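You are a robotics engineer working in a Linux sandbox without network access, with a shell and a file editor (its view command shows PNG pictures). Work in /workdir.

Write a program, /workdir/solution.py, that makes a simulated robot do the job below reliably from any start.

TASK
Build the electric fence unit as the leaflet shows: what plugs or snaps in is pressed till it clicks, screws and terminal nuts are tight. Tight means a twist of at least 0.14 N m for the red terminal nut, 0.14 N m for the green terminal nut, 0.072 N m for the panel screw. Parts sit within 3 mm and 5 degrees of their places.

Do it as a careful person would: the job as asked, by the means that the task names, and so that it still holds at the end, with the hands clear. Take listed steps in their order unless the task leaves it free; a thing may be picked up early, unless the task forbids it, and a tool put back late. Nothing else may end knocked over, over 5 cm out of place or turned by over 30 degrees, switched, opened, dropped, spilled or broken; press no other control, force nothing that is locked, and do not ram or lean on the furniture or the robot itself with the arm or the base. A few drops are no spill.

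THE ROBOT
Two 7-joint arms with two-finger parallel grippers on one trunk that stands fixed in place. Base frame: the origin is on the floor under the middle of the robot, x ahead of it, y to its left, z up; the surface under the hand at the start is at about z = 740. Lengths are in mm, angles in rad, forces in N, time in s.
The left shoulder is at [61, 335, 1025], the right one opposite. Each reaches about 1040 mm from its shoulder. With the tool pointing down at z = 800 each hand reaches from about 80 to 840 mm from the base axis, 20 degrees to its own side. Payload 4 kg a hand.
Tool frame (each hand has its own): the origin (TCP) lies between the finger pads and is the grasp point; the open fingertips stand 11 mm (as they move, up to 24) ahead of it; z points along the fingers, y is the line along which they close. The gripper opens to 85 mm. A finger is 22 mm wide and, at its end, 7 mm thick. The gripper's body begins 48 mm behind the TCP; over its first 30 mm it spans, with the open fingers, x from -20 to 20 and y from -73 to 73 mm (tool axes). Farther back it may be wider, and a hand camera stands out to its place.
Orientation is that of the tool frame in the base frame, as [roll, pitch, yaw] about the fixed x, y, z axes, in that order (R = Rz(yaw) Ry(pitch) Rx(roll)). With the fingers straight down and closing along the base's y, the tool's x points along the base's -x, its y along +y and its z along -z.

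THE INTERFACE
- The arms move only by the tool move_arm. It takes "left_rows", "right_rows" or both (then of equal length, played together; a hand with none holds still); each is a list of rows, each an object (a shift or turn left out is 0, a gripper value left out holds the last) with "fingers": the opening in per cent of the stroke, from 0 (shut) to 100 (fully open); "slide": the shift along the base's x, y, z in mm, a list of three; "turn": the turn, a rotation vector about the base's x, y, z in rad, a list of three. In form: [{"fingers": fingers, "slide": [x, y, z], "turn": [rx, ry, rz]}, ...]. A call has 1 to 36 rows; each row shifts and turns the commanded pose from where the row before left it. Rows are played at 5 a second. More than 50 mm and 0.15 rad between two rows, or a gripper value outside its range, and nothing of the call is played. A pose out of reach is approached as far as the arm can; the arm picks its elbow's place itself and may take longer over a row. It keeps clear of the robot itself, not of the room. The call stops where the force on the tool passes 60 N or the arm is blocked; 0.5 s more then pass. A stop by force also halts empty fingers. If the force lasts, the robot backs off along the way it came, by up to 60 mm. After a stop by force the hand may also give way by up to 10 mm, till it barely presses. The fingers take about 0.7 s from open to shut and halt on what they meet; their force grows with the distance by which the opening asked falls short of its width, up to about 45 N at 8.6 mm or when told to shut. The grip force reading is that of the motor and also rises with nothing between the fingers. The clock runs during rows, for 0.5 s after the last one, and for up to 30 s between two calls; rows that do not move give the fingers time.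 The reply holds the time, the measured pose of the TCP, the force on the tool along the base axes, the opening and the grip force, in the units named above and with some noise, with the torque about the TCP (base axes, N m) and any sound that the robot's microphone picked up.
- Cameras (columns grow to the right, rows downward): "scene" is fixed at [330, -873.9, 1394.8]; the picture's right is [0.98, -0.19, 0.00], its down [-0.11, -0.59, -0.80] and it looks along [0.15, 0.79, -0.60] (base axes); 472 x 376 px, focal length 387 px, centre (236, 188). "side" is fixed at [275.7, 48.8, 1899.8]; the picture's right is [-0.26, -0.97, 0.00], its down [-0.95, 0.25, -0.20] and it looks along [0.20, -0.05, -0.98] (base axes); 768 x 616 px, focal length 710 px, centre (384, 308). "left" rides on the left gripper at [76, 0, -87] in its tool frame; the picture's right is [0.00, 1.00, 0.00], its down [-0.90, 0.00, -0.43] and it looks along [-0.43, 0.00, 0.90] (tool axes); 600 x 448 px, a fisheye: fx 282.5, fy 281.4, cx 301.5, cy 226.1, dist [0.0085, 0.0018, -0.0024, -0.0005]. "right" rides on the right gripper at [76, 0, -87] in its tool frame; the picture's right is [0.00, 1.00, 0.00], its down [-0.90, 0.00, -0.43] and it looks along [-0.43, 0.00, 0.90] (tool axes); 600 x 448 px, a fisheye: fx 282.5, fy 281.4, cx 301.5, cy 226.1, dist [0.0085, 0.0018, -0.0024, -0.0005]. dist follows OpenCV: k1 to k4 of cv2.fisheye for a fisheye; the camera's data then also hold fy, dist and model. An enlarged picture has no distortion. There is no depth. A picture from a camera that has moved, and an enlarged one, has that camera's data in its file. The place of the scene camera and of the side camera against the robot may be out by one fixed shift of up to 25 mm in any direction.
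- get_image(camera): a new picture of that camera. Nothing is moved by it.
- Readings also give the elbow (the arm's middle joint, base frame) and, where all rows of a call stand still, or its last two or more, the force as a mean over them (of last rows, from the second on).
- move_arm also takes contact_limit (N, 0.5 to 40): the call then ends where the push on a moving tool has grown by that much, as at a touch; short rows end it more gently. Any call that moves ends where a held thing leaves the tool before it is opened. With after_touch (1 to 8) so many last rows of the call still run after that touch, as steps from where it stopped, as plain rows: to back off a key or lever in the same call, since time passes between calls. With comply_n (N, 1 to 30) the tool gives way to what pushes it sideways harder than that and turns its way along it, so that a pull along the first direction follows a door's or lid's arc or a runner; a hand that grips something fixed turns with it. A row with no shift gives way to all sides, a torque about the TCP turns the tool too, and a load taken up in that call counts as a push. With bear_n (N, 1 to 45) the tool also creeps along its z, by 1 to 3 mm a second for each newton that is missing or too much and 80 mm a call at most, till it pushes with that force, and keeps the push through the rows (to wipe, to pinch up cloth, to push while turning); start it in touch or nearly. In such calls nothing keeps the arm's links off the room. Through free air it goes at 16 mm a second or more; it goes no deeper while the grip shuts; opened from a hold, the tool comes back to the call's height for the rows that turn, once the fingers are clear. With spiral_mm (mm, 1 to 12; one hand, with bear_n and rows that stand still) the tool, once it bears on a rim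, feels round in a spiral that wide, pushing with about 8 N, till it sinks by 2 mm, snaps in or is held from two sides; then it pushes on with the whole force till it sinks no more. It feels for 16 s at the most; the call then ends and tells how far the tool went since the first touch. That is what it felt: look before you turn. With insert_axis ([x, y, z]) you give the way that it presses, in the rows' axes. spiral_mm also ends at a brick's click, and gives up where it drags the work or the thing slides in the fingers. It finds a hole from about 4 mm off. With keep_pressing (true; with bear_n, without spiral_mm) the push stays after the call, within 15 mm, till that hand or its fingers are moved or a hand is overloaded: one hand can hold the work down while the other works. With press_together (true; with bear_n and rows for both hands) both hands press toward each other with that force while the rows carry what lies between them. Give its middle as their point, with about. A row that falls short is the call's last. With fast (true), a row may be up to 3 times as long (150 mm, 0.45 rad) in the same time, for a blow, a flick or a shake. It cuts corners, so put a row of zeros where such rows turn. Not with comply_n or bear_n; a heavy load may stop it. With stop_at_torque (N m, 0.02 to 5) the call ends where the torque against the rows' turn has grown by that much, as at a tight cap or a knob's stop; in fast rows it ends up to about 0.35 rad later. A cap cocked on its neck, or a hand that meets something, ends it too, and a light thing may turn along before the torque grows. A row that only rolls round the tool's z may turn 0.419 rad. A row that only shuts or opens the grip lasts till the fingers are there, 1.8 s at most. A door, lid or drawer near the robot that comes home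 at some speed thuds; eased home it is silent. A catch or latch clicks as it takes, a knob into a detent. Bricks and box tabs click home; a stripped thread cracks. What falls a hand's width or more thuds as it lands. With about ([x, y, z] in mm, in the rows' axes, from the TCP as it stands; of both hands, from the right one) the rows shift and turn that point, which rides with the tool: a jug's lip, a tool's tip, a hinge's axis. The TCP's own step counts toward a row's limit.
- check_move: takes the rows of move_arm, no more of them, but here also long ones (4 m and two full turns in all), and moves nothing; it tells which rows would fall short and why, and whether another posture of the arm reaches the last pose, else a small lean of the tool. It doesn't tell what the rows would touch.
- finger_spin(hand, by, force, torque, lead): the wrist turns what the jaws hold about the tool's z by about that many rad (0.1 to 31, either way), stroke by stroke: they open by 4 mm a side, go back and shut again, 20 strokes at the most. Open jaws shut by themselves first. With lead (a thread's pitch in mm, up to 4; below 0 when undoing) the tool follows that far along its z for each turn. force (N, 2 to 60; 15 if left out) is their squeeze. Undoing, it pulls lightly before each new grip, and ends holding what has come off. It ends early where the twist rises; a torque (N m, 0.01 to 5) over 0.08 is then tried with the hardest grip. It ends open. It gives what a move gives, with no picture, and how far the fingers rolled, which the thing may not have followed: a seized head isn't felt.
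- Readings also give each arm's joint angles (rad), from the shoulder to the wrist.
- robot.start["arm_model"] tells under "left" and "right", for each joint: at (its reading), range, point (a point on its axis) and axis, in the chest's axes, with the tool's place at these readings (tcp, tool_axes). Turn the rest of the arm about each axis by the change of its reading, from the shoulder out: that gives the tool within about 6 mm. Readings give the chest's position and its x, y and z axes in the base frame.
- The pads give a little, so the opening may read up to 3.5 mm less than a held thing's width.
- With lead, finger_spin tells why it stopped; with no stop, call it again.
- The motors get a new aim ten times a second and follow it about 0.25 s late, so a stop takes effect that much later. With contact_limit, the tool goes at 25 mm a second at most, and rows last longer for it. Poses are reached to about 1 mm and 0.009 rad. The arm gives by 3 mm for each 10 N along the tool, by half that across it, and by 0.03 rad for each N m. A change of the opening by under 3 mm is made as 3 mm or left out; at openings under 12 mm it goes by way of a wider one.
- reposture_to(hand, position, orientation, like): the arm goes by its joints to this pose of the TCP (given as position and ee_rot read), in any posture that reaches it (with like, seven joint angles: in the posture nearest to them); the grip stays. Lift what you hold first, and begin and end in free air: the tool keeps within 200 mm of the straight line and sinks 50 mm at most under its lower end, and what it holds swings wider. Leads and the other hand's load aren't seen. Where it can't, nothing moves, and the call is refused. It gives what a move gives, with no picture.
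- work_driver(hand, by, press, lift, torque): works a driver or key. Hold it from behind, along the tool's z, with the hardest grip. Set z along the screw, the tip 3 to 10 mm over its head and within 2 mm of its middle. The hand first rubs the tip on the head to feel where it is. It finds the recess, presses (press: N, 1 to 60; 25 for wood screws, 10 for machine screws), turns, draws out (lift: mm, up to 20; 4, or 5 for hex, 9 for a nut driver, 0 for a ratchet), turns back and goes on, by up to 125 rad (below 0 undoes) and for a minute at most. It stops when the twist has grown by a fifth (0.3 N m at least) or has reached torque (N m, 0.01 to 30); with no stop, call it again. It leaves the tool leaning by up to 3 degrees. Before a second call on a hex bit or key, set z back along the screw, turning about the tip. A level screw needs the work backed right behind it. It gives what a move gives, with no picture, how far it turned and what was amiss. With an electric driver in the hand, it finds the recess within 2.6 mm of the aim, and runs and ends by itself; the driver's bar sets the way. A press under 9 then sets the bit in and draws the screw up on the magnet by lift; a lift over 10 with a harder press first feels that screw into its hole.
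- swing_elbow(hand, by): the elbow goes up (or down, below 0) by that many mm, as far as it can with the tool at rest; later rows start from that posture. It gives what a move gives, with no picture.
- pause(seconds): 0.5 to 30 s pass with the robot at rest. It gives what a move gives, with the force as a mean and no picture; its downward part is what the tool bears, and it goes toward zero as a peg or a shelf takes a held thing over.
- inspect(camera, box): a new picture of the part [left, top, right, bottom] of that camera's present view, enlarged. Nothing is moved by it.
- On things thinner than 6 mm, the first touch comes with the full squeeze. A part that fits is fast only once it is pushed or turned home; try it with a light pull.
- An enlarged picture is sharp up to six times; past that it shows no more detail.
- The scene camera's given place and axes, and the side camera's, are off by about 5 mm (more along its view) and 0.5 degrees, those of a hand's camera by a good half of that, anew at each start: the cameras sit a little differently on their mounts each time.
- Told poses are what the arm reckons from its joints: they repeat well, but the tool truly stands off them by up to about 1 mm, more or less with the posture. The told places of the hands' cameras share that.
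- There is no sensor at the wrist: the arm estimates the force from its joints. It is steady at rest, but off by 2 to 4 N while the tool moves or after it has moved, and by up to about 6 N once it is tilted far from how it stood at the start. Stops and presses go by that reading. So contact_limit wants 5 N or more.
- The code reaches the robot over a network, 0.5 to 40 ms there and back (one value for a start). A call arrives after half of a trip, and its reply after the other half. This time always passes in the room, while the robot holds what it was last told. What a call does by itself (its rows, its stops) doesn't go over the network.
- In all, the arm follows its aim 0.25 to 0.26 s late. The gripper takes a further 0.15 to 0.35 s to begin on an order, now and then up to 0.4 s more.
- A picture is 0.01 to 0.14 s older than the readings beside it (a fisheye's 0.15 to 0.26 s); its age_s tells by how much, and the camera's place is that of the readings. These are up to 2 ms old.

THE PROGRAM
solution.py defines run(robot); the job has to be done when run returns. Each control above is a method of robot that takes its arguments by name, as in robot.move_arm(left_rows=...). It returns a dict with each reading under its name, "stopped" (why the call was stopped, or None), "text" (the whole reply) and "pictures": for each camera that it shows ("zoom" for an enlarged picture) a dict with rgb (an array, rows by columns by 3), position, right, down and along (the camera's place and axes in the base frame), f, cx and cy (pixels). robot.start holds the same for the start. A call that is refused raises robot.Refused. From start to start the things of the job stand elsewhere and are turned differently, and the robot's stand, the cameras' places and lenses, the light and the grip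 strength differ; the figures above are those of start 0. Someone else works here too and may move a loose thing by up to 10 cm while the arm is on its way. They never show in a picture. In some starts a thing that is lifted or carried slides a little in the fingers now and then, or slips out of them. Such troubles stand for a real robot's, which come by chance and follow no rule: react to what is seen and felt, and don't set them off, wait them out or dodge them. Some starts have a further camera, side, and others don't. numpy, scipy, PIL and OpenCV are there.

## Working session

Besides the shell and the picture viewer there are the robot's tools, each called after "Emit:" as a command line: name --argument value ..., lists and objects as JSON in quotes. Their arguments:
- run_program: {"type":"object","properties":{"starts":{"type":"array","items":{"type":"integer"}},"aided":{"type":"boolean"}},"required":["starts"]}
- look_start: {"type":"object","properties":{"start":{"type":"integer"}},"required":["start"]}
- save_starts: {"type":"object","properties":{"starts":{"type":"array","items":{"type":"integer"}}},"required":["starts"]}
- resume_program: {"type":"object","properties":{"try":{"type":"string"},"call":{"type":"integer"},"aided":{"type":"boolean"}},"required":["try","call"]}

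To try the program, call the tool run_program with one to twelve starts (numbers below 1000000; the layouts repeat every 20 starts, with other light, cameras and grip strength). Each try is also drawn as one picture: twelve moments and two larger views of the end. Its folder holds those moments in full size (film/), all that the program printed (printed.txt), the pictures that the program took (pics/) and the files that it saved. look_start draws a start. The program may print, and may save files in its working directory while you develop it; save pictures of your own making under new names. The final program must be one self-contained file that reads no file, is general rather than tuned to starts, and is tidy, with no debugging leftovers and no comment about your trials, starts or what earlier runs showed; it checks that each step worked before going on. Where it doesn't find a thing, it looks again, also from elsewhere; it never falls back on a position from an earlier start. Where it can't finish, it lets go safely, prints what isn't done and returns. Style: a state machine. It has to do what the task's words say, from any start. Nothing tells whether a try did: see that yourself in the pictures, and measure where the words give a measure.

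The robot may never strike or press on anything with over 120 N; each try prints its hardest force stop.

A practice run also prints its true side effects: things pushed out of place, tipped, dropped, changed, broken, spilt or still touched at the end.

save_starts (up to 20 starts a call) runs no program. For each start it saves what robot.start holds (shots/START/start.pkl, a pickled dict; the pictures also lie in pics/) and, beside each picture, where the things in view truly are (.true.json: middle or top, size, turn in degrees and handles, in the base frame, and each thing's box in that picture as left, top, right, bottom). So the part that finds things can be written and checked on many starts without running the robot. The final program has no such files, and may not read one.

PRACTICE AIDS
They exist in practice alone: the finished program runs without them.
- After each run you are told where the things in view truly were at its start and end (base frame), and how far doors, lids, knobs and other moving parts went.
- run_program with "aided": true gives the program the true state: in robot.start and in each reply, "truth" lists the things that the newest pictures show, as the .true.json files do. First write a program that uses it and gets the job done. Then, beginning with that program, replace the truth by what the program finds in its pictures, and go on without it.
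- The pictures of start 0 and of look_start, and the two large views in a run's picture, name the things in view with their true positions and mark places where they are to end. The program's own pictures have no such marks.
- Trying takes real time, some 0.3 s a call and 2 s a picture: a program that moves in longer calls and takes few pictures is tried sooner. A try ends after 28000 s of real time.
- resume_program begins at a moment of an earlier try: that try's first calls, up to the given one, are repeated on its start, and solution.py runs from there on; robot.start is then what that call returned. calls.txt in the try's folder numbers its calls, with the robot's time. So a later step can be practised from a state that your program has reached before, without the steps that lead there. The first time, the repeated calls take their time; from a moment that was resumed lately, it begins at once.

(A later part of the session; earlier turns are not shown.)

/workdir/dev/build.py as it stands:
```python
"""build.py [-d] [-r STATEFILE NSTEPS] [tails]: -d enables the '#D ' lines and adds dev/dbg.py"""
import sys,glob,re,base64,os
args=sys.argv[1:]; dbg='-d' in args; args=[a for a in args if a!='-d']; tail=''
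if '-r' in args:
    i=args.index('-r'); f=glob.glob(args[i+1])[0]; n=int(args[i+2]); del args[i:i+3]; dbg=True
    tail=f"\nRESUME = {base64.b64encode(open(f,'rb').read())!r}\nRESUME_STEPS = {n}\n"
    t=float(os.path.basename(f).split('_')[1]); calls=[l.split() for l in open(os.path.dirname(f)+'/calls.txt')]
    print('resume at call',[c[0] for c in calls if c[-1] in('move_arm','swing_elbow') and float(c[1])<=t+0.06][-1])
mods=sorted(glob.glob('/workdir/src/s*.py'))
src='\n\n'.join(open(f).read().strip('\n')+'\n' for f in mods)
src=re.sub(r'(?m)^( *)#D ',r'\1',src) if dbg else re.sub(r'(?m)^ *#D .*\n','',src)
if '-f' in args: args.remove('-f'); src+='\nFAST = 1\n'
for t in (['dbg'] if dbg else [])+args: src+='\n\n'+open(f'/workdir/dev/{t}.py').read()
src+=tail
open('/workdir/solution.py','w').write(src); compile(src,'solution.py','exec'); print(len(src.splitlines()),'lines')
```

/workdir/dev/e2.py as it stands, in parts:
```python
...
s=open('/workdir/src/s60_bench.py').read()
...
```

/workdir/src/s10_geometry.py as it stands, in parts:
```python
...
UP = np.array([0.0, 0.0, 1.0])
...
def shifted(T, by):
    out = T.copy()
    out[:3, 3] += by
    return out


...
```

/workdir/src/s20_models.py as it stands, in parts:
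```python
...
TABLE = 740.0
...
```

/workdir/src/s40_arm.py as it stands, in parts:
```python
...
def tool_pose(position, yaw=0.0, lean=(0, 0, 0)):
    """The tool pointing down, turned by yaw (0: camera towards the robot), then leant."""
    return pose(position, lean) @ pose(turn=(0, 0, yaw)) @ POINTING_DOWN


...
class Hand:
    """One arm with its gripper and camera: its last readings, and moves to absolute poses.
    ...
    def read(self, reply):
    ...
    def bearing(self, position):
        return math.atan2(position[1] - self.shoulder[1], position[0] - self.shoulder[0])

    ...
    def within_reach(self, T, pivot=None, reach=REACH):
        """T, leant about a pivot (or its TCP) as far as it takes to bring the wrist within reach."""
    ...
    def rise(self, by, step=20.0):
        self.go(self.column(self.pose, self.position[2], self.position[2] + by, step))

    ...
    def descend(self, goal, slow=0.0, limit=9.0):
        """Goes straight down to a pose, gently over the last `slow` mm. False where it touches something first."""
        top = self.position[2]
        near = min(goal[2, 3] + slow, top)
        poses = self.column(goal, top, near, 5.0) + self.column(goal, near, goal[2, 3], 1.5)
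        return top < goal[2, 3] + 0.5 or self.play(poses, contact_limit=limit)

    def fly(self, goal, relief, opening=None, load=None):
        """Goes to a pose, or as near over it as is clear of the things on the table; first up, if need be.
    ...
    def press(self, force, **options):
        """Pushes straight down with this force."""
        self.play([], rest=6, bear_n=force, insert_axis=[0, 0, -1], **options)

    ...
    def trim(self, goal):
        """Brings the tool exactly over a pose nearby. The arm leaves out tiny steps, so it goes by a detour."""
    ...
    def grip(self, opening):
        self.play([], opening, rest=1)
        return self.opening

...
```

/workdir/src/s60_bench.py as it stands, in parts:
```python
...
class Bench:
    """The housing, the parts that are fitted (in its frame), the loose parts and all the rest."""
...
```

```bash
cd /workdir; cat > dev/x29.py <<'EOF'
"""fuse insertions in base frame: pre position (after trim) / touch / pressed relative to home"""
import re,glob,sys,numpy as np
np.set_printoptions(precision=1,suppress=True,linewidth=200,sign=' ',floatmode='fixed')
def vec(s,k=0): return np.array([float(x) for x in re.findall(r'\[(.*?)\]',s)[k].split()])
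for run in sorted(glob.glob('runs/'+sys.argv[1])):
    L=open(run+'/log.txt').read().split('\n'); step=''; last=None; n=0
    for l in L:
        if l.startswith('      ~'):
            last=vec(l); F=vec(l,1); hand=l.split()[1]; tw=l.split('tw')[1].split()[0]; continue
        w=l.split()
        if len(w)<2: continue
        if w[1]=='==':
            step=' '.join(w[3:5])
            if w[2]=='take': n=0
            if w[2]=='insert': pre=last; n+=1
        if not any(k in step for k in sys.argv[2:]): continue
        if w[1:3]==['in','hand']: inh=vec(l); sw=vec(l,1)
        if w[1]=='parent': par=vec(l)
        if w[1]=='touch': touch=last; tz=w[2]
        if w[1]=='pressed':
            home=last-vec(l)
            if w[2]=='0': print(run[-3:],step[:6],hand,f'{tw:>4}',n,'inhand',inh,'sw',sw,'par',par,'pre',(pre-home)[:2],'touch',(touch-home)[:2],f'{tz:>4}','pressed',vec(l),'F',F[:2],w[4][0])
            else: print('          ',w[2],vec(l),w[4][0])
EOF
python3 dev/x29.py '03[0-2]_*' fuse | cut -c1-210
```

```text
t66 red fu r  1.0 1 inhand [ 0.3 -0.1 -0.5] sw [ 2.9  0.1 -0.2] par [-0.0 -0.2 -0.9] pre [-0.4  0.3] touch [ 0.9 -0.2]  5.9 pressed [ 0.8 -0.2  4.8] F [-6.2 -3.1] 0
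t66 red fu r  1.0 2 inhand [ 0.3 -0.5 -0.8] sw [ 1.6  0.1 -0.1] par [-0.2 -0.3 -1.1] pre [ 0.3 -0.6] touch [ 0.5  0.5]  5.5 pressed [ 0.7  0.6  2.3] F [-2.4 -2.1] 0
           28 [ 1.1  1.4 -3.6] 1
t66 yellow r  1.0 1 inhand [-0.1 -0.3 -0.3] sw [ 1.0 -0.2 -0.3] par [ 0.4  0.3 -1.0] pre [-0.6 -0.2] touch [ 0.7  0.1]  6.7 pressed [ 1.5  1.0 -0.6] F [-2.5 -0.7] 1
t68 red fu l -1.2 1 inhand [ 0.2  0.1 -0.1] sw [-0.2  0.1 -0.6] par [ 0.3  0.3 -1.0] pre [ 0.3  0.2] touch [ 0.4 -0.3]  6.6 pressed [ 0.6 -0.3 -0.4] F [-3.0  0.9] 1
t68 yellow l -1.2 1 inhand [-0.3 -0.2 -0.4] sw [-0.4  0.2 -0.3] par [-0.1 -0.1 -0.8] pre [ 0.1 -0.5] touch [ 0.6  0.2]  6.9 pressed [ 0.4 -0.2  0.1] F [-3.0  0.8] 1
t72 red fu r  0.9 1 inhand [-0.1  0.3 -0.4] sw [ 0.3 -0.1 -0.1] par [-0.0 -0.1 -0.7] pre [ 0.3 -0.3] touch [ 0.8  0.2]  6.1 pressed [ 1.0  0.8 -0.9] F [-3.5 -1.0] 1
t72 yellow r  0.9 1 inhand [ 0.5 -0.2 -0.3] sw [ 0.9 -0.1 -0.3] par [ 0.5 -0.1 -0.9] pre [ 0.1 -0.2] touch [ 0.7 -0.1]  6.4 pressed [ 0.5  0.2 -0.4] F [-4.4 -5.0] 1
t74 red fu r  1.1 1 inhand [ 0.0 -0.3 -0.1] sw [ 0.5 -0.0  0.0] par [-0.1 -0.3 -0.8] pre [-0.0  0.1] touch [ 0.9 -0.3]  5.6 pressed [ 0.8 -0.1 -0.8] F [-4.6 -2.8] 1
t74 yellow r  1.1 1 inhand [ 0.4  0.1 -0.5] sw [ 0.7 -0.1  0.1] par [-0.0 -0.1 -1.1] pre [-0.4  0.1] touch [ 1.0  0.2]  7.1 pressed [ 0.9  0.3  0.1] F [-5.9 -2.3] 1
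t77 red fu l -1.2 1 inhand [-0.5  0.9 -0.6] sw [-3.3  0.0  0.0] par [-0.1  0.2 -0.6] pre [ 0.0  0.5] touch [ 0.9 -0.4]  6.3 pressed [ 0.6 -0.3 -0.8] F [-1.3 -0.1] 1
t77 yellow l -1.2 1 inhand [-0.8  0.0 -0.2] sw [-0.4 -0.1 -0.1] par [-0.1 -0.5 -0.5] pre [-0.1 -0.1] touch [ 0.8  0.2]  6.5 pressed [ 0.8  0.1 -0.3] F [-1.6  0.7] 1
t81 red fu r  0.9 1 inhand [ 0.1  0.2 -0.3] sw [ 0.3 -0.1 -0.0] par [-0.1  0.0 -0.7] pre [-0.1  0.2] touch [ 1.1 -0.3]  6.0 pressed [ 0.8 -0.2  4.7] F [-4.4 -2.6] 0
t81 red fu r  0.9 2 inhand [-0.2 -1.6 -2.6] sw [ 1.8  0.1  0.1] par [-0.9 -0.5 -0.6] pre [-0.2  0.4] touch [ 1.0 -0.3]  3.3 pressed [ 1.2  0.3  0.2] F [-2.1 -4.0] 0
           28 [ 1.5  0.7 -5.3] 1
t81 yellow r  0.9 1 inhand [-0.2 -0.1 -0.2] sw [ 0.6  0.0 -0.2] par [ 0.4  0.3 -0.8] pre [ 0.4 -0.2] touch [ 0.6 -0.2]  5.9 pressed [ 1.4  1.1  3.0] F [-1.3 -1.4] 0
           28 [ 1.8  1.7 -2.4] 1
t82 red fu r  0.9 1 inhand [ 0.4  0.2 -0.5] sw [ 0.5 -0.1 -0.1] par [-0.4 -0.1 -0.5] pre [ 0.4 -0.4] touch [ 0.6  0.1]  5.8 pressed [ 0.6  0.0 -0.9] F [-3.2 -4.0] 1
t82 yellow r  1.0 1 inhand [ 0.4 -0.3 -0.5] sw [ 1.1 -0.1 -0.1] par [-0.4  0.2 -0.6] pre [-0.6  0.1] touch [ 0.8 -0.2]  6.2 pressed [ 0.7  0.1 -0.4] F [-2.4 -3.0] 1
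t83 red fu r  1.0 1 inhand [ 0.4 -0.0 -0.5] sw [ 1.3  0.1  0.1] par [ 0.3  0.0 -0.9] pre [ 0.3 -0.8] touch [ 0.7  0.2]  6.2 pressed [ 0.1  0.5 -0.3] F [-3.8 -2.7] 1
t83 yellow r  1.0 1 inhand [ 0.4  0.7 -0.7] sw [ 0.9 -0.0  0.0] par [ 0.3 -0.1 -0.8] pre [ 0.5  0.4] touch [ 0.5 -0.2]  6.3 pressed [ 0.3 -0.2 -0.1] F [-2.5 -3.0] 1
t85 red fu r  0.9 1 inhand [ 0.2 -0.0 -0.4] sw [ 1.9  0.2  0.2] par [ 0.0  0.4 -0.6] pre [-0.4 -0.1] touch [ 0.3 -0.1]  5.8 pressed [ 0.5  0.2 -1.0] F [-2.9 -0.5] 1
t85 yellow r  0.9 1 inhand [ 0.8 -0.1 -0.4] sw [ 0.9 -0.2 -0.4] par [ 0.1 -0.1 -0.7] pre [-0.5  0.5] touch [ 1.0  0.5]  5.8 pressed [ 0.7  0.7 -0.9] F [-1.8 -0.6] 1
t90 red fu r  1.1 1 inhand [-0.1  0.0 -0.5] sw [ 1.4 -0.1  0.0] par [-0.2  0.4 -0.5] pre [-0.3  0.3] touch [ 0.7  0.6]  6.4 pressed [ 0.9  0.5  6.0] F [-6.0 -2.7] 0
t90 red fu r  1.1 2 inhand [ 0.2 -0.4 -0.7] sw [ 1.3  0.1  0.1] par [-0.1 -0.1 -0.8] pre [ 0.2 -0.0] touch [ 0.5  0.2]  5.9 pressed [ 0.7  0.2  4.7] F [-5.4 -1.9] 0
           2.5 [ 0.2 -0.9 -1.5] 1
t90 yellow r  1.1 1 inhand [ 0.7  0.2 -0.6] sw [ 1.4 -0.1 -0.4] par [ 0.5 -0.1 -0.8] pre [-0.2 -0.4] touch [ 0.1  0.7]  6.9 pressed [ 0.3  0.7  5.8] F [-5.4 -1.0] 0
t90 yellow r  1.1 2 inhand [-0.0 -0.3 -0.3] sw [ 0.1 -0.0 -0.1] par [-0.2  0.0 -0.5] pre [ 0.4 -0.6] touch [ 0.5  0.4]  5.8 pressed [ 0.9  1.0  4.7] F [-5.7 -3.3] 0
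           2.5 [ 0.8  4.0  2.1] 0
           28 [ 1.2  5.1 -1.9] 0
           36 [ 1.1  5.1 -2.7] 0
t90 yellow r  1.1 3 inhand [ 1.0  4.4  4.7] sw [ 2.3 -0.7  2.6] par [ 1.3 -4.4  0.9] pre [-2.4  4.9] touch [  9.6 -22.0]  9.3 pressed [ 10.1 -20.1   9.2] F [-4.3  0.0] 0
           2.5 [ 13.5 -21.5   9.1] 0
           5.0 [  9.1 -17.0   9.6] 0
t90 yellow r  0.9 4 inhand [-1.5 -2.9 -6.5] sw [21.0 -1.6 -0.9] par [-1.7  4.4 -0.6] pre [ 0.6  0.4] touch [ 0.4 -0.3]  5.9 pressed [ 0.8  0.6  0.3] F [-1.1 -2.3] 1
120 red fu r  1.0 1 inhand [ 0.5  0.6 -0.2] sw [ 0.0 -0.1  0.2] par [ 0.0 -0.2 -0.9] pre [-0.3  0.4] touch [ 0.4  0.3]  7.7 pressed [ 0.7  0.4  0.7] F [-1.7 -4.4] T
120 yellow r  1.1 1 inhand [ 0.2  0.6 -0.4] sw [ 0.6 -0.3 -0.5] par [-0.0 -0.1 -1.0] pre [ 0.1  0.0] touch [ 0.1  0.9]  7.2 pressed [ 0.3  0.8  0.7] F [-0.6 -2.3] T
124 red fu r  0.8 1 inhand [-0.1  0.1 -0.2] sw [ 0.8  0.2  0.4] par [-0.4  0.1 -0.7] pre [ 0.2  0.6] touch [ 0.7 -0.0]  6.6 pressed [ 0.5  0.1 -0.4] F [-2.2 -1.9] T
124 yellow r  0.9 1 inhand [-0.1  0.3 -0.1] sw [ 0.1  0.1 -0.1] par [ 0.0  0.0 -0.8] pre [ 0.1 -0.1] touch [ 0.9  0.1]  7.2 pressed [ 0.2  0.0  0.2] F [-3.3 -1.8] T
127 red fu r  0.7 1 inhand [ 0.5 -0.0 -0.3] sw [ 0.3  0.0 -0.2] par [ 0.0 -0.3 -1.0] pre [ 0.1  0.3] touch [ 0.7  0.1]  6.6 pressed [ 0.3  0.3  3.8] F [-2.6 -2.1] F
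           28 [ 0.5  1.1 -0.4] T
127 yellow r  0.7 1 inhand [ 0.5  0.4 -0.3] sw [ 0.9  0.1  0.3] par [-0.0  0.1 -0.9] pre [ 0.1  0.0] touch [ 0.1  0.7]  6.8 pressed [ 0.3  0.7  0.0] F [-1.1 -1.3] T
129 red fu r  0.9 1 inhand [ 0.2 -0.3 -0.1] sw [ 1.0  0.3  1.0] par [ 0.1  0.0 -0.6] pre [-0.2 -0.2] touch [ 0.8  0.3]  6.9 pressed [ 0.7  0.4  5.4] F [-6.0 -6.0] F
129 red fu r  0.9 2 inhand [ 0.2 -0.3 -0.5] sw [ 1.2 -0.3 -0.6] par [ 0.0 -0.2 -0.4] pre [ 0.3 -0.1] touch [ 0.3  0.1]  5.9 pressed [ 0.6  0.6  2.6] F [-1.1 -4.8] F
           28 [ 0.6  0.8 -1.5] T
129 yellow r  0.9 1 inhand [-0.8  0.2 -0.1] sw [-0.0  0.1  0.1] par [ 0.1 -0.1 -0.4] pre [ 0.3 -0.1] touch [ 0.6  0.5]  7.1 pressed [ 0.5  0.4  4.3] F [-0.7 -5.1] F
129 yellow r  0.9 2 inhand [ 0.0 -0.1 -0.1] sw [ 0.1 -0.1 -0.0] par [ 0.0 -1.0 -0.5] pre [ 0.0  0.5] touch [ 1.0  0.2]  6.9 pressed [ 0.1  0.1  4.0] F [-1.8 -2.5] F
           28 [ 1.1  1.2 -0.5] T
131 red fu r  1.0 1 inhand [ 0.3  0.7 -0.2] sw [ 0.3 -0.2  0.1] par [-0.2 -0.5 -0.6] pre [-0.2 -0.0] touch [ 0.8 -0.1]  6.3 pressed [ 0.8 -0.1  5.2] F [-5.4 -3.8] F
131 red fu r  1.0 2 inhand [ 0.0  0.1  0.1] sw [ 0.4  0.0 -0.1] par [ 0.0 -0.2 -0.7] pre [ 0.0 -0.3] touch [ 1.3  0.2]  6.6 pressed [ 1.2  0.9 -0.1] F [-1.6 -0.9] T
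131 yellow r  1.1 1 inhand [ 0.8  0.8 -0.2] sw [-0.0 -0.1  0.2] par [-0.0  0.2 -0.8] pre [ 0.0 -0.0] touch [ 0.7  0.2]  7.2 pressed [ 0.5  0.2  0.6] F [-3.7 -1.8] T
133 red fu r  0.8 1 inhand [-0.3  0.1 -0.3] sw [ 0.9  0.0  0.1] par [ 0.6  0.5 -0.9] pre [-0.2 -0.3] touch [ 0.4  0.4]  7.0 pressed [ 0.2  0.4  0.2] F [-1.4 -1.0] T
133 yellow r  0.8 1 inhand [ 0.3  0.7 -0.5] sw [ 0.8 -0.1 -0.4] par [ 0.3 -0.0 -1.1] pre [-0.3  0.2] touch [ 0.7  0.5]  7.2 pressed [ 0.2  0.7  0.6] F [-2.8 -1.5] T
135 red fu r  1.0 1 inhand [ 0.1  0.1 -0.2] sw [ 0.8  0.1 -0.1] par [ 0.1  0.0 -0.7] pre [-0.3 -0.3] touch [ 0.9  0.2]  7.0 pressed [ 0.8  0.6  5.7] F [-5.8 -3.7] F
135 red fu r  1.0 2 inhand [ 0.1  0.1 -0.2] sw [ 2.6  0.0 -0.0] par [ 0.1  0.1 -0.6] pre [ 0.6  0.2] touch [ 0.3 -0.3]  5.9 pressed [ 0.5 -0.2  5.2] F [-2.8 -4.1] F
           2.5 [ 1.0  2.1  2.6] F
           28 [ 0.9  3.4 -2.4] F
           36 [ 0.8  3.5 -2.5] F
135 yellow r  1.0 1 inhand [ 0.1  0.3 -0.2] sw [ 0.1  0.1  0.1] par [-0.2  0.1 -0.6] pre [-0.4  0.3] touch [ 1.1 -0.5]  6.7 pressed [ 0.8 -0.1  5.8] F [-4.5 -2.7] F
135 yellow r  1.0 2 inhand [-0.0 -0.2 -0.2] sw [ 0.3  0.2  0.1] par [-0.2 -0.6 -0.6] pre [-0.2  0.3] touch [ 0.8 -0.1]  6.7 pressed [ 0.8  0.1  5.5] F [-2.6 -4.3] F
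           2.5 [ 0.2 -0.5 -0.1] T
136 red fu r  0.8 1 inhand [ 0.7 -0.2 -0.1] sw [ 1.3 -0.2 -0.3] par [ 0.1 -0.0 -0.4] pre [ 0.2 -0.4] touch [-0.0  0.1]  6.5 pressed [ 0.3  0.3 -0.4] F [-3.2 -3.6] T
136 yellow r  0.9 1 inhand [ 0.5  0.3 -0.3] sw [ 0.9  0.1  0.2] par [ 0.1  0.3 -0.6] pre [ 0.1 -0.2] touch [ 0.5 -0.0]  6.6 pressed [ 0.4  0.2  5.6] F [-5.4 -6.1] F
136 yellow r  0.8 2 inhand [-0.0 -0.1 -0.1] sw [-0.0 -0.0 -0.1] par [-1.0 -0.3 -0.7] pre [-0.3  0.3] touch [ 1.1  0.0]  6.8 pressed [ 1.4  0.5  6.6] F [-3.6 -3.9] F
           2.5 [ 0.2  0.5  0.0] T
138 red fu r  0.8 1 inhand [ 0.2  0.0 -0.3] sw [-0.3 -0.2 -0.0] par [-0.1 -0.2 -1.1] pre [-0.3  0.6] touch [ 0.8 -0.6]  7.4 pressed [ 0.7 -0.6  6.3] F [-5.0 -4.3] F
138 red fu r  0.8 2 inhand [ 0.1 -0.1 -0.3] sw [ 2.3 -0.1 -0.1] par [-0.8 -0.4 -0.9] pre [ 0.1  0.3] touch [ 0.5  0.2]  6.9 pressed [ 1.1  1.0  0.1] F [-1.9 -0.8] T
138 yellow r  0.8 1 inhand [ 0.5  0.2 -0.3] sw [ 0.4  0.0 -0.1] par [-0.0 -0.0 -1.0] pre [-0.4  0.1] touch [ 0.5  0.2]  6.8 pressed [ 1.2  0.7  0.2] F [-1.4 -2.0] T
139 red fu l -1.2 1 inhand [ 0.7  0.6 -0.5] sw [-4.0 -0.1 -0.3] par [ 0.4  0.1 -0.9] pre [-0.1  0.3] touch [ 0.2 -0.7]  6.4 pressed [ 0.5 -0.4 -0.3] F [-3.8  1.1] T
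139 yellow l -1.2 1 inhand [-0.3 -0.6 -0.0] sw [ 0.1  0.1 -0.1] par [ 0.0 -0.0 -0.5] pre [-0.3 -0.1] touch [ 0.8 -0.7]  6.6 pressed [ 0.8 -0.9 -0.1] F [ 0.0  0.4] T
141 red fu r  0.9 1 inhand [ 0.5 -0.1 -0.1] sw [-0.1 -0.1 -0.1] par [-0.3  0.4 -0.5] pre [-0.3  0.4] touch [ 1.0 -0.2]  6.1 pressed [ 0.7  0.2  5.2] F [-4.2 -4.9] F
141 red fu r  0.9 2 inhand [-0.0 -0.0  0.1] sw [-0.7 -0.0 -0.0] par [-0.5 -1.1 -0.5] pre [-0.2  0.4] touch [ 0.5  0.3]  6.2 pressed [ 1.1  0.8 -0.7] F [-3.1 -1.2] T
141 yellow r  0.9 1 inhand [ 0.1  0.3 -0.2] sw [ 0.3 -0.1  0.1] par [ 0.2 -0.0 -0.6] pre [ 0.2  0.3] touch [ 0.8 -0.1]  6.7 pressed [ 0.7  0.3  5.3] F [-2.6 -4.2] F
141 yellow r  0.9 2 inhand [-0.0 -0.1 -0.1] sw [ 0.1 -0.0 -0.0] par [-0.2  0.2 -0.4] pre [ 0.3  0.9] touch [ 1.0 -0.5]  6.2 pressed [ 0.8  0.1  5.1] F [-5.7 -2.5] F
           2.5 [ 1.7  0.9  3.4] F
           28 [ 2.1  0.9 -1.9] T
142 red fu r  0.9 1 inhand [ 0.2 -0.3 -0.1] sw [ 1.0  0.1 -0.0] par [ 0.4  0.4 -0.8] pre [ 0.5  0.1] touch [-0.0  0.1]  6.7 pressed [ 0.8  0.3  0.0] F [-3.2  0.1] T
142 yellow r  1.0 1 inhand [ 0.9  0.2 -0.2] sw [ 0.7 -0.1 -0.1] par [-0.1  0.4 -0.6] pre [ 0.0 -0.3] touch [ 0.6  0.3]  6.2 pressed [ 0.5  0.3  5.1] F [-6.3 -2.1] F
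142 yellow r  0.9 2 inhand [ 0.0 -0.1 -0.1] sw [-0.1  0.1  0.0] par [-0.4 -0.3 -0.7] pre [ 0.2 -0.5] touch [ 0.7  0.1]  6.3 pressed [ 0.6 -0.2  5.1] F [-4.8 -2.7] F
           2.5 [ 1.5  3.1 -1.1] T
143 red fu r  1.0 1 inhand [-0.2 -0.3 -0.5] sw [ 3.0  0.1 -0.2] par [-0.4 -0.1 -0.4] pre [-0.4  0.1] touch [ 0.7  0.2]  6.0 pressed [ 0.7  0.5  4.9] F [-5.2 -4.0] F
143 red fu r  1.0 2 inhand [-0.1 -0.6 -0.7] sw [ 0.3  0.0  0.1] par [ 0.2 -0.4 -0.6] pre [-0.1  0.1] touch [ 0.9 -0.1]  5.7 pressed [ 0.5 -0.2 -1.1] F [-1.2 -1.4] T
143 yellow r  1.0 1 inhand [-0.2 -0.0 -0.3] sw [ 1.2  0.1 -0.0] par [-0.2 -0.1 -0.8] pre [ 0.2  0.7] touch [ 0.6 -0.0]  7.3 pressed [ 0.7  0.2  0.8] F [ 0.2  0.1] T
145 red fu r  0.9 1 inhand [ 0.2  0.2 -0.4] sw [ 1.5 -0.0 -0.1] par [-0.1  0.2 -0.6] pre [ 0.9 -0.4] touch [-0.2  0.5]  6.6 pressed [ 0.6  0.8  0.1] F [-0.2 -3.0] T
145 yellow r  0.9 1 inhand [-0.4  0.7 -0.4] sw [ 0.6  0.0 -0.0] par [-0.0 -0.0 -0.8] pre [-0.3 -0.4] touch [ 0.6  0.7]  7.0 pressed [ 0.8  1.1  0.6] F [-1.7 -0.3] T
146 red fu r  1.0 1 inhand [ 0.3 -0.1 -0.1] sw [ 0.7  0.4  0.6] par [-0.0 -0.4 -0.2] pre [ 0.3  0.0] touch [ 0.7 -0.3]  6.3 pressed [ 0.5 -0.2  5.2] F [-4.7 -4.6] F
146 red fu r  1.0 2 inhand [ 0.1 -0.1 -0.4] sw [ 1.3 -0.4 -0.3] par [-0.7 -0.4 -0.6] pre [ 0.2  0.2] touch [-0.2  0.0]  6.3 pressed [ 0.4 -0.1 -0.6] F [-2.2 -2.4] T
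146 yellow r  1.0 1 inhand [ 1.0 -0.1 -0.1] sw [ 0.3  0.2  0.3] par [ 0.3 -0.2 -0.4] pre [ 0.1 -0.1] touch [ 1.0  0.1]  7.0 pressed [ 1.1  1.2  0.1] F [-1.7 -0.3] T
148 red fu l -1.2 1 inhand [ 0.3 -0.7 -0.1] sw [ 0.2 -0.1  0.5] par [-0.2 -0.1 -1.0] pre [ 0.3  0.6] touch [ 0.9 -0.1]  6.8 pressed [ 0.8 -0.3  5.7] F [-3.9  1.2] F
148 red fu l -1.2 2 inhand [ 0.2  0.3 -0.6] sw [-4.1  0.1  0.0] par [ 0.3  0.3 -1.0] pre [-0.3  0.0] touch [ 0.6 -0.1]  6.4 pressed [ 0.7  0.0 -0.5] F [-3.5  1.8] T
148 yellow l -1.2 1 inhand [-0.2 -1.0 -0.1] sw [-0.1  0.4  0.2] par [-0.2  0.2 -0.6] pre [-0.4  0.3] touch [ 1.1 -0.3]  6.5 pressed [ 0.8 -0.5  5.5] F [-1.7  0.5] F
148 yellow l -1.2 2 inhand [ 0.0 -0.1  0.1] sw [ 0.2  0.3 -0.0] par [ 0.2  0.1 -0.9] pre [-0.3 -0.0] touch [ 1.0 -0.5]  7.1 pressed [ 0.2 -0.2  5.8] F [-3.4  2.8] F
           2.5 [-1.9  0.8  2.8] F
           28 [-1.9 -1.8 -3.2] T
150 red fu r  1.1 1 inhand [ 0.1 -0.1 -0.2] sw [ 1.6 -0.0  0.1] par [ 1.0 -0.1 -1.0] pre [-0.2 -0.6] touch [ 1.1  0.4]  6.7 pressed [ 1.2  0.5  6.5] F [-3.0 -3.1] F
150 red fu r  1.1 2 inhand [ 0.2 -0.4 -0.6] sw [ 0.8 -0.0 -0.0] par [-0.6 -0.1 -0.9] pre [-0.2  0.4] touch [ 0.7  0.4]  6.1 pressed [ 0.8  0.1  5.1] F [-4.3 -2.2] F
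           2.5 [ 0.7  0.7 -0.7] T
152 red fu r  0.9 1 inhand [ 0.1 -0.4 -0.3] sw [ 0.7 -0.0  0.1] par [ 0.0  0.0 -1.2] pre [-0.3 -0.3] touch [ 0.9  0.2]  7.3 pressed [ 0.7  1.0  0.2] F [-1.4 -1.3] T
152 yellow r  0.9 1 inhand [ 0.7  0.5 -0.3] sw [ 0.3 -0.1 -0.2] par [ 0.2 -0.3 -1.2] pre [ 0.0  0.1] touch [ 0.4  0.1]  7.0 pressed [ 0.7  0.6  5.7] F [-4.5 -3.1] F
152 yellow r  0.9 2 inhand [ 0.0 -0.0 -0.0] sw [ 0.0  0.1  0.1] par [-0.7 -0.7 -1.1] pre [-0.1  0.0] touch [ 0.6  0.4]  6.5 pressed [ 1.0  1.2 -0.1] F [-2.3 -0.6] T
154 red fu r  1.1 1 inhand [ 0.4 -0.3 -0.1] sw [ 0.8  0.2  0.3] par [-0.1  0.0 -0.5] pre [ 0.4 -0.3] touch [ 0.4  0.2]  6.5 pressed [ 0.1  0.2 -0.4] F [-1.5 -1.3] T
154 yellow r  1.1 1 inhand [-0.2  0.2 -0.1] sw [ 0.7 -0.3 -0.7] par [ 0.2 -0.2 -0.3] pre [-0.1 -0.3] touch [ 0.8  0.3]  6.6 pressed [ 0.8  0.7 -0.7] F [-5.4 -3.4] T
157 red fu l -1.2 1 inhand [-0.2 -0.4  0.2] sw [ 0.3 -0.1 -0.2] par [ 0.2 -0.0 -0.9] pre [ 0.2  0.3] touch [ 0.3 -0.1]  6.9 pressed [ 0.2 -0.3  0.3] F [-2.2  0.0] T
157 yellow l -1.2 1 inhand [ 0.4 -0.6 -0.0] sw [ 0.1 -0.1  0.4] par [ 0.0 -0.1 -0.8] pre [ 0.4 -0.1] touch [ 0.3 -0.5]  7.5 pressed [ 0.2 -0.5  0.4] F [-2.3  0.3] T
```

```bash
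cd /workdir; awk '$2>=575 && $2<=606' runs/032_start148/calls.txt | cut -c1-200; python3 - <<'EOF'
import re,glob,numpy as np
np.set_printoptions(precision=1,suppress=True,linewidth=200,sign=' ',floatmode='fixed')
def vec(s,k=0): return np.array([float(x) for x in re.findall(r'\[(.*?)\]',s)[k].split()])
for run in sorted(glob.glob('runs/03[0-2]_*')):
    L=open(run+'/log.txt').read().split('\n')
    for i,l in enumerate(L):
        if '== release' in l and L[i+1].startswith('      ~') and L[i+2].startswith('      ~'):
            a,b=vec(L[i+1]),vec(L[i+2]); d=b-a
            kind=' '.join(l.split()[3:5])
            if np.linalg.norm(d[:2])>2 or ('fuse' in kind and d[2]<37): print(run[-3:],l.split()[0],kind,d,'F',vec(L[i+1],1), 'spiral' if any('pressed 2.5' in x for x in L[i-8:i]) else '', L[i+2].split('}')[0].split('{')[-1][:60] if '{' in L[i+2] else '')
EOF
```

```text
358 575.6 s move_arm
359 577.3 s move_arm
360 594.1 s move_arm
361 596.0 s move_arm
362 597.8 s move_arm
363 599.7 s move_arm
364 601.1 s move_arm
365 602.0 s move_arm
366 603.6 s move_arm
367 603.7 s get_image
368 603.8 s inspect
t66 370 red fuse [-0.9 -1.4 18.2] F [ 0.5  1.9  2.5]  
t66 401 yellow fuse [-1.6 -0.6 30.5] F [-0.1  0.9  0.0]  
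t68 527 red fuse [-1.2  0.3 32.4] F [-0.5  0.4  0.3]  
t68 570 yellow fuse [-0.4  0.3 31.3] F [ 0.5 -0.4  1.0]  
t72 365 red fuse [-1.0 -0.5 31.5] F [-0.6  1.2 -1.1]  
t72 397 yellow fuse [  0.0   0.6  29.2] F [ 0.1 -0.4 -0.4]  
t74 376 red fuse [-1.2  0.2 28.6] F [-1.1 -0.5  0.3]  
t74 410 yellow fuse [-1.0 -0.3 33.4] F [-2.9  0.1  0.4]  
t77 481 red fuse [-0.2  0.0 33.4] F [ 0.2 -0.4 -2.2]  
t77 523 yellow fuse [-0.5 -0.1 34.2] F [ 0.9 -0.8 -1.4]  
t81 420 red fuse [-1.6 -1.2 18.3] F [-2.5  1.3  2.2]  
t81 456 yellow fuse [-1.6 -0.8 18.2] F [ 0.3 -0.7  0.5]  
t82 440 red fuse [-0.5  0.1 33.5] F [-0.9 -0.9 -0.1]  
t82 474 yellow fuse [-0.9  0.1 32.0] F [-0.1 -0.8 -0.2]  
t83 364 red fuse [ 0.7 -0.3 35.2] F [-1.0 -0.8  1.1]  
t83 402 yellow fuse [-0.5 -0.3 33.3] F [ 0.2  0.1  0.2]  
t85 366 red fuse [  0.1   0.0  34.8] F [-1.2  1.2  0.3]  
t85 402 yellow fuse [-0.2 -0.8 32.2] F [ 0.1  1.2 -1.5]  
t90 406 red fuse [-0.6  0.0 27.4] F [ 0.3 -0.4 -0.8] spiral 
t90 531 yellow fuse [-1.4 -0.9 30.6] F [ 2.5 -0.4  1.7]  
120 404 red fuse [-0.6 -0.6 31.8] F [ 0.5 -2.4 -0.2]  
120 438 yellow fuse [-0.5 -0.4 33.9] F [ 0.5 -2.3  1.0]  
124 428 red fuse [-1.0 -0.6 32.6] F [-0.8  1.6  0.7]  
124 462 yellow fuse [  0.0   0.4  31.5] F [ 0.4  1.7  1.3]  
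127 416 red fuse [-1.4 -0.9 22.7] F [ 0.1  0.8  1.4]  
127 450 yellow fuse [-0.2 -0.5 31.8] F [ 0.5  0.8  1.0]  
127 1195 black rocker [-2.0  0.4 17.2] F [-2.3 -0.2  1.3]  
129 373 relay [-3.8  3.8 30.3] F [ 0.8 -1.9  1.9] spiral 
129 419 red fuse [-0.5  0.0 20.5] F [ 2.2 -0.2  2.2]  
129 466 yellow fuse [-1.9 -1.0 20.7] F [ 0.6 -1.7  2.7]  
131 495 red fuse [-1.5 -0.8 33.6] F [-0.6  0.4  0.6]  
131 528 yellow fuse [-0.1 -0.1 32.0] F [ 0.3  0.6  0.2]  
133 416 red fuse [ 0.1 -0.3 34.5] F [ 0.1  0.4 -0.4]  
133 451 yellow fuse [-0.4 -0.7 31.5] F [-1.3  0.0  0.5]  
135 409 red fuse [ 3.1 -1.1 14.6] F [ 0.8 -0.7  2.3] spiral 
135 475 yellow fuse [  0.1   0.5  27.9] F [ 3.0  0.0  1.8] spiral 
135 2445 knob [-7.2 -4.3  8.3] F [-0.1  0.6  1.2]  
136 734 red fuse [-0.5 -0.3 30.7] F [-0.5 -0.8 -0.1]  
136 788 yellow fuse [-0.5  0.0 27.0] F [ 1.0 -1.4 -0.3] spiral 
138 407 red fuse [-1.1 -0.8 30.0] F [-0.8  0.8  1.1]  
138 444 yellow fuse [-0.5 -0.2 33.1] F [ 0.5  0.4  1.0]  
138 1208 knob [-1.7 -1.1 20.2] F [-0.9  0.3  1.4]  
139 441 red fuse [-0.5  0.4 31.5] F [ 0.7 -0.1 -0.3]  
139 482 yellow fuse [-0.3  1.0 34.1] F [ 0.6  0.0  0.0]  
141 366 relay [-2.1 -2.0 18.6] F [ 0.3  1.8  0.3]  
141 408 red fuse [-0.7 -0.7 31.5] F [ 1.1 -0.5 -0.1]  
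141 472 yellow fuse [ 5.3 -3.7 21.6] F [ 0.2 -0.1  3.1] spiral 
142 498 red fuse [-1.4 -1.0 30.7] F [-1.4  1.4  0.4]  
142 558 yellow fuse [  0.2   1.0  32.2] F [-0.6  1.8  0.9] spiral 
143 444 red fuse [  0.1   0.3  36.2] F [ 1.2  0.2  1.4]  
143 478 yellow fuse [-0.7 -0.8 34.3] F [ 0.8 -0.2  1.4]  
145 406 red fuse [-1.0 -1.0 32.7] F [ 0.8 -1.0  1.5]  
145 443 yellow fuse [ 0.2 -0.8 34.0] F [ 0.3  0.4 -0.2]  
146 398 red fuse [-0.8  0.0 29.0] F [ 0.2 -1.0  0.8]  
146 436 yellow fuse [-1.4 -1.1 30.2] F [-0.5  0.7 -0.4]  
148 523 red fuse [  0.1   0.4  33.9] F [-0.5  0.6  1.5]  
148 598 yellow fuse [-4.8 -0.5 21.3] F [ 1.2 -0.7  3.7] spiral 
150 404 red fuse [-1.2 -0.6 27.0] F [ 0.5  0.9 -0.6] spiral 
152 406 red fuse [-0.2 -0.4 32.0] F [ 1.0  0.2 -0.3]  
152 452 yellow fuse [-1.0 -0.9 28.7] F [ 0.7  1.8 -2.4]  
154 427 red fuse [-0.3  0.2 33.1] F [ 0.0  0.1 -0.1]  
154 462 yellow fuse [-0.7 -0.4 30.4] F [ 0.2 -0.2 -0.1]  
157 502 red fuse [-0.9  0.1 33.8] F [-1.3 -1.9  0.5]  
157 545 yellow fuse [-0.5  0.2 33.7] F [ 0.0  0.2  0.9]  
157 1848 knob [-2.2 -1.4 20.9] F [-0.5  0.0  3.6]  
```

```bash
cd /workdir; cat > solution.py <<'EOF'
import numpy as np
def run(robot):
    def mv(label, rows, **o):
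        r = robot.move_arm(left_rows=rows, **o)
        print(label, np.round(r["left_position"],1), np.round(r["left_force"],1), r["left_grip_width"], r["stopped"], r.get("heard"))
        return r
    print(robot.start["text"][:1500])
    r = mv("still", [{"slide":[0,0,0]}])
    r = mv("open", [{"slide":[0,0,0], "fingers": 28.4}])
    print(r["text"][:1500])
    r = mv("still", [{"slide":[0,0,0]}]*2)
    for k in range(8):
        r = mv("up2", [{"slide":[0,0,2]}])
        if k == 0: print(r["text"][:1500])
    r = mv("up10", [{"slide":[0,0,10]}])
    r = mv("up10", [{"slide":[0,0,10]}])
EOF
```

```text
(no output)
```

Emit:
resume_program --try "032_start148" --call 362

```text
start 148: the program ran to its end; ended at 609 s after 13 calls; force stops 0; side effects: none; picture: runs/033_start148/film.png
truly, at the start (base frame, mm): battery pack middle [502.0, 320.0, 767.0], turned -7.0 degrees; pulse capacitor middle [546.0, -334.0, 764.0], turned 179.0 degrees; pulse transformer middle [661.0, -205.0, 766.0], turned -150.0 degrees; round siren middle [784.0, -280.0, 758.0], turned 40.0 degrees; control board middle [514.0, 499.0, 756.0], turned -46.0 degrees; fence unit panel middle [701.0, 379.0, 766.0], turned 102.0 degrees; plug-in relay middle [793.0, -135.0, 754.0], turned 137.0 degrees; red fuse middle [515.0, -125.0, 759.0], turned -90.0 degrees; yellow fuse middle [515.0, -165.0, 759.0], turned -90.0 degrees; panel screw middle [630.0, -314.0, 748.0], turned -129.0 degrees; rocker switch middle [886.0, -365.0, 752.0], turned 158.0 degrees; rocker switch middle [593.0, -283.0, 752.0], turned -47.0 degrees; rocker switch middle [643.0, -81.0, 752.0], turned -96.0 degrees; rocker switch middle [683.0, -126.0, 752.0], turned 167.0 degrees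; voltage display middle [589.0, -79.0, 750.0], turned -83.0 degrees; pulse lamp middle [651.0, -278.0, 752.0], turned -178.0 degrees
truly, at the end (base frame, mm): battery pack middle [730.0, 167.0, 777.0], turned -90.0 degrees; pulse capacitor middle [731.0, 94.0, 774.0], turned 90.0 degrees; pulse transformer middle [731.0, 28.0, 776.0], turned -90.0 degrees; round siren middle [651.0, 32.0, 768.0], turned 24.0 degrees; control board middle [648.0, 136.0, 787.0], turned -92.0 degrees; fence unit panel middle [701.0, 379.0, 766.0], turned 102.0 degrees; plug-in relay middle [649.0, 169.0, 788.0], turned 88.0 degrees; red fuse middle [648.0, 113.0, 787.0], turned -92.0 degrees; yellow fuse middle [646.0, 93.0, 788.0], turned -91.0 degrees; panel screw middle [630.0, -314.0, 748.0], turned -129.0 degrees; panel screw middle [791.0, -60.0, 748.0], turned -46.0 degrees; rocker switch middle [886.0, -365.0, 752.0], turned 158.0 degrees; rocker switch middle [593.0, -283.0, 752.0], turned -47.0 degrees; rocker switch middle [643.0, -81.0, 752.0], turned -96.0 degrees; rocker switch middle [683.0, -126.0, 752.0], turned 167.0 degrees; voltage display middle [589.0, -79.0, 750.0], turned -83.0 degrees
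t joints allow a turn about the tool's z of: [2.443, -4.712]
chest position: [-0.5, 0.2, 1024.9]
chest axes: [[1.0, 0.0, 0.0006], [0.0, 1.0, 0.0], [-0.0006, 0.0, 1.0]]
heard: snap
still [648.4  91.4 803.6] [-0.8  3.  26.5] 19.1 None None
open [648.7  91.9 805. ] [ 0.4 -1.6  3.5] 24.1 None None
time: 600.8
left_position: [648.7, 91.9, 805.0]
left_ee_rot: [-3.105, -0.007, -1.568]
left_force: [0.4, -1.6, 3.5]
left_mean force: [0.17, -1.04, 2.91]
left_moment: [0.33, -0.16, -0.04]
left_grip_width: 24.1
left_grasp_force: 0.6
left_joint angles: [0.058, 1.124, -0.843, 1.073, 0.815, 1.215, 0.737]
left_elbow: [437.0, 316.0, 1211.0]
right_position: [330.6, -599.5, 1040.4]
right_ee_rot: [3.14, 0.0, -0.777]
right_force: [1.2, 0.5, -1.4]
right_mean force: [1.15, 0.47, -1.44]
right_moment: [0.07, 0.25, -0.07]
right_grip_width: 85.1
right_grasp_force: 0.1
right_joint angles: [-0.337, 0.201, 0.553, 1.679, -0.108, 1.293, 0.133]
right_elbow: [140.1, -365.1, 1437.3]
left joints allow a turn about the tool's z of: [2.443, -4.712]
chest position: [0.0, 0.2, 1024.9]
chest axes: [[1.0, 0.0, 0.0], [0.0, 1.0, 0.0], [0.0, 0.0, 1.0]]
still [648.6  91.9 805. ] [ 0.3 -1.5  3.6] 24.1 None None
up2 [649.3  91.2 804.5] [ 2.5  2.  23.7] 24.8 None None
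time: 602.4
left_position: [649.3, 91.2, 804.5]
left_ee_rot: [-3.098, -0.002, -1.564]
left_force: [2.5, 2.0, 23.7]
left_moment: [0.33, -0.23, -0.06]
left_grip_width: 24.8
left_grasp_force: 2.0
left_joint angles: [0.063, 1.122, -0.834, 1.077, 0.819, 1.208, 0.73]
left_elbow: [436.9, 313.9, 1212.1]
right_position: [330.2, -599.5, 1040.5]
right_ee_rot: [3.141, -0.002, -0.777]
right_force: [1.1, 0.4, -1.4]
right_moment: [0.07, 0.23, -0.06]
right_grip_width: 85.1
right_grasp_force: 0.0
right_joint angles: [-0.337, 0.201, 0.553, 1.679, -0.108, 1.293, 0.133]
right_elbow: [140.1, -365.1, 1437.3]
left joints allow a turn about the tool's z of: [2.443, -4.712]
chest position: [-0.4, 0.2, 1024.9]
chest axes: [[1.0, 0.0, 0.0004], [0.0, 1.0, 0.0], [-0.0004, 0.0, 1.0]]
up2 [648.9  91.1 804.6] [ 1.9  2.7 21.8] 24.4 None None
up2 [648.3  91.3 804.7] [ 2.   1.  19.4] 24.4 None None
up2 [648.2  91.3 804.7] [ 2.   1.3 17. ] 24.8 None None
up2 [648.2  91.3 804.8] [ 3.3  0.8 13.9] 24.8 None None
up2 [647.8  91.2 805. ] [ 3.6  0.9 11. ] 24.8 None None
up2 [646.2  91.3 804.4] [5.  0.7 8.5] 23.8 None None
up2 [646.2  91.3 804.2] [6.2 0.  6.2] 23.8 None None
up10 [643.8  90.8 811.7] [1.4 0.9 0.5] 24.1 None None
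up10 [643.6  91.  821.6] [ 1.  -0.5  0.5] 24.1 None None
```

```bash
cd /workdir; cat > solution.py <<'EOF'
import numpy as np
def run(robot):
    def mv(label, rows, **o):
        r = robot.move_arm(left_rows=rows, **o)
        print(label, r["time"], np.round(r["left_position"],1), np.round(r["left_ee_rot"],3), np.round(r["left_force"],1), r["left_grip_width"], r["stopped"], r.get("heard"))
        return r
    Z=[{"slide":[0,0,0]}]
    r = mv("still", Z)
    r = mv("ease", Z*6, bear_n=4, insert_axis=[0,0,-1], comply_n=2)
    print(r["text"][-400:])
    r = mv("still", Z)
    r = mv("open", [{"slide":[0,0,0], "fingers": 28.4}])
    for k in range(5):
        r = mv("up2", [{"slide":[0,0,2]}])
    r = mv("up10", [{"slide":[0,0,10]}])
    r = mv("up10", [{"slide":[0,0,10]}])
EOF
```

```text
(no output)
```

Emit:
resume_program --try "032_start148" --call 362

```text
start 148: the program ran to its end; ended at 608 s after 11 calls; force stops 0; side effects: none; picture: runs/034_start148/film.png
truly, at the start (base frame, mm): battery pack middle [502.0, 320.0, 767.0], turned -7.0 degrees; pulse capacitor middle [546.0, -334.0, 764.0], turned 179.0 degrees; pulse transformer middle [661.0, -205.0, 766.0], turned -150.0 degrees; round siren middle [784.0, -280.0, 758.0], turned 40.0 degrees; control board middle [514.0, 499.0, 756.0], turned -46.0 degrees; fence unit panel middle [701.0, 379.0, 766.0], turned 102.0 degrees; plug-in relay middle [793.0, -135.0, 754.0], turned 137.0 degrees; red fuse middle [515.0, -125.0, 759.0], turned -90.0 degrees; yellow fuse middle [515.0, -165.0, 759.0], turned -90.0 degrees; panel screw middle [630.0, -314.0, 748.0], turned -129.0 degrees; rocker switch middle [886.0, -365.0, 752.0], turned 158.0 degrees; rocker switch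 middle [593.0, -283.0, 752.0], turned -47.0 degrees; rocker switch middle [643.0, -81.0, 752.0], turned -96.0 degrees; rocker switch middle [683.0, -126.0, 752.0], turned 167.0 degrees; voltage display middle [589.0, -79.0, 750.0], turned -83.0 degrees; pulse lamp middle [651.0, -278.0, 752.0], turned -178.0 degrees
truly, at the end (base frame, mm): battery pack middle [730.0, 167.0, 777.0], turned -90.0 degrees; pulse capacitor middle [730.0, 94.0, 774.0], turned 90.0 degrees; pulse transformer middle [731.0, 28.0, 776.0], turned -90.0 degrees; round siren middle [651.0, 32.0, 768.0], turned 24.0 degrees; control board middle [650.0, 134.0, 784.0], turned -90.0 degrees; fence unit panel middle [701.0, 379.0, 766.0], turned 102.0 degrees; plug-in relay middle [650.0, 168.0, 786.0], turned 90.0 degrees; red fuse middle [650.0, 112.0, 782.0], turned -90.0 degrees; yellow fuse middle [649.0, 91.0, 782.0], turned -90.0 degrees; panel screw middle [630.0, -314.0, 748.0], turned -129.0 degrees; panel screw middle [791.0, -60.0, 748.0], turned -46.0 degrees; rocker switch middle [886.0, -365.0, 752.0], turned 158.0 degrees; rocker switch middle [593.0, -283.0, 752.0], turned -47.0 degrees; rocker switch middle [643.0, -81.0, 752.0], turned -96.0 degrees; rocker switch middle [683.0, -126.0, 752.0], turned 167.0 degrees; voltage display middle [589.0, -79.0, 750.0], turned -83.0 degrees
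still 598.5 [648.4  91.4 803.6] [-3.107 -0.007 -1.567] [-0.8  3.  26.5] 19.1 None None
ease 600.2 [648.3  91.5 803.9] [-3.11  -0.009 -1.567] [ 2.  -0.6  5.4] 19.1 None None
-0.1, -1.3]
right_mean force: [0.6, -0.01, -1.4]
right_moment: [0.18, 0.19, -0.01]
right_grip_width: 85.1
right_grasp_force: 0.1
right_joint angles: [-0.337, 0.201, 0.553, 1.679, -0.108, 1.293, 0.133]
right_elbow: [140.1, -365.1, 1437.3]
left joints allow a turn about the tool's z of: [2.443, -4.712]
chest position: [0.0, 0.2, 1024.9]
chest axes: [[1.0, 0.0, 0.0], [0.0, 1.0, 0.0], [0.0, 0.0, 1.0]]
still 601.0 [648.3  91.5 803.9] [-3.11  -0.009 -1.567] [ 2.1 -0.7  5.4] 19.1 None None
open 602.4 [648.3  91.3 805. ] [-3.110e+00 -1.000e-03 -1.565e+00] [ 1.6 -0.8  6.9] 24.4 None None
up2 603.1 [646.8  91.4 804.5] [-3.116 -0.009 -1.565] [ 1.9 -0.8  3.4] 24.1 None None
up2 604.0 [646.8  91.4 805.6] [-3.116 -0.009 -1.565] [ 1.3 -1.1  1.1] 24.1 None None
up2 604.7 [646.7  91.5 808.6] [-3.114 -0.009 -1.565] [ 0.5 -1.7  0.7] 24.1 None None
up2 605.5 [646.7  91.7 809.3] [-3.116 -0.009 -1.565] [ 0.2 -1.2  0.9] 24.1 None None
up2 606.2 [646.9  91.6 811.7] [-3.114 -0.009 -1.566] [ 0.2 -0.1  0.4] 24.1 None None
up10 607.0 [647.4  91.2 822.1] [-3.115 -0.009 -1.565] [-0.2  1.   0.2] 24.1 None None
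up10 607.7 [646.9  91.7 831.9] [-3.115 -0.009 -1.565] [ 0.3 -0.1  0.1] 24.1 None None
```

```bash
cd /workdir; cat > dev/y3.py <<'EOF'
def run(robot):
    class R:
        def __init__(s): s.start = dict(robot.start); s.start.setdefault('arm_model', {n: {'point': [None, np.array([61, 335 * k, 0.])]} for n, k in (('left', 1), ('right', -1))})
        def __getattr__(s, k): return getattr(robot, k)
    np.set_printoptions(precision=1, suppress=True, sign=' ', floatmode='fixed')
    r = R(); L, Rh = Hand(r, 'left'), Hand(r, 'right')
    L.press(4, comply_n=2); L.grip(24); L.rise(120)
    relief = Bench().relief(); rng = np.random.default_rng(0)
    for h in (L, Rh):
        for x, y in ((650, 90), (500, -40), (600, 0), (480, 150)):
            for mode in (1, 2, 1, 2, 3, 3):
                home = tool_pose((x + rng.uniform(-3, 3), y * 1.0 + rng.uniform(-3, 3), 900), math.pi / 2 * h.side * -1 + 0 * math.pi)
                home = h.within_reach(home)
                h.fly(shifted(home, (rng.uniform(-1, 1), rng.uniform(-1, 1), 35)), relief)
                h.trim(home); pre = h.position - home[:3, 3]; mid = pre
                if mode == 2:
                    h.descend(shifted(home, 14 * UP), 0, 7); mid = h.position - home[:3, 3]
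                if mode == 3:
                    h.descend(shifted(home, 12 * UP), 8, 7); mid = h.position - home[:3, 3]
                h.descend(shifted(home, 6 * UP), 14, 7)
                print(h.name, x, y, mode, 'pre', pre[:2], 'mid', mid, 'end', h.position - home[:3, 3])
        h.fly(tool_pose((330, 600 * h.side, TABLE + 300), h.bearing((330, 600 * h.side)) + math.pi), relief)
EOF
python3 dev/build.py y3
```

```text
2382 lines
```

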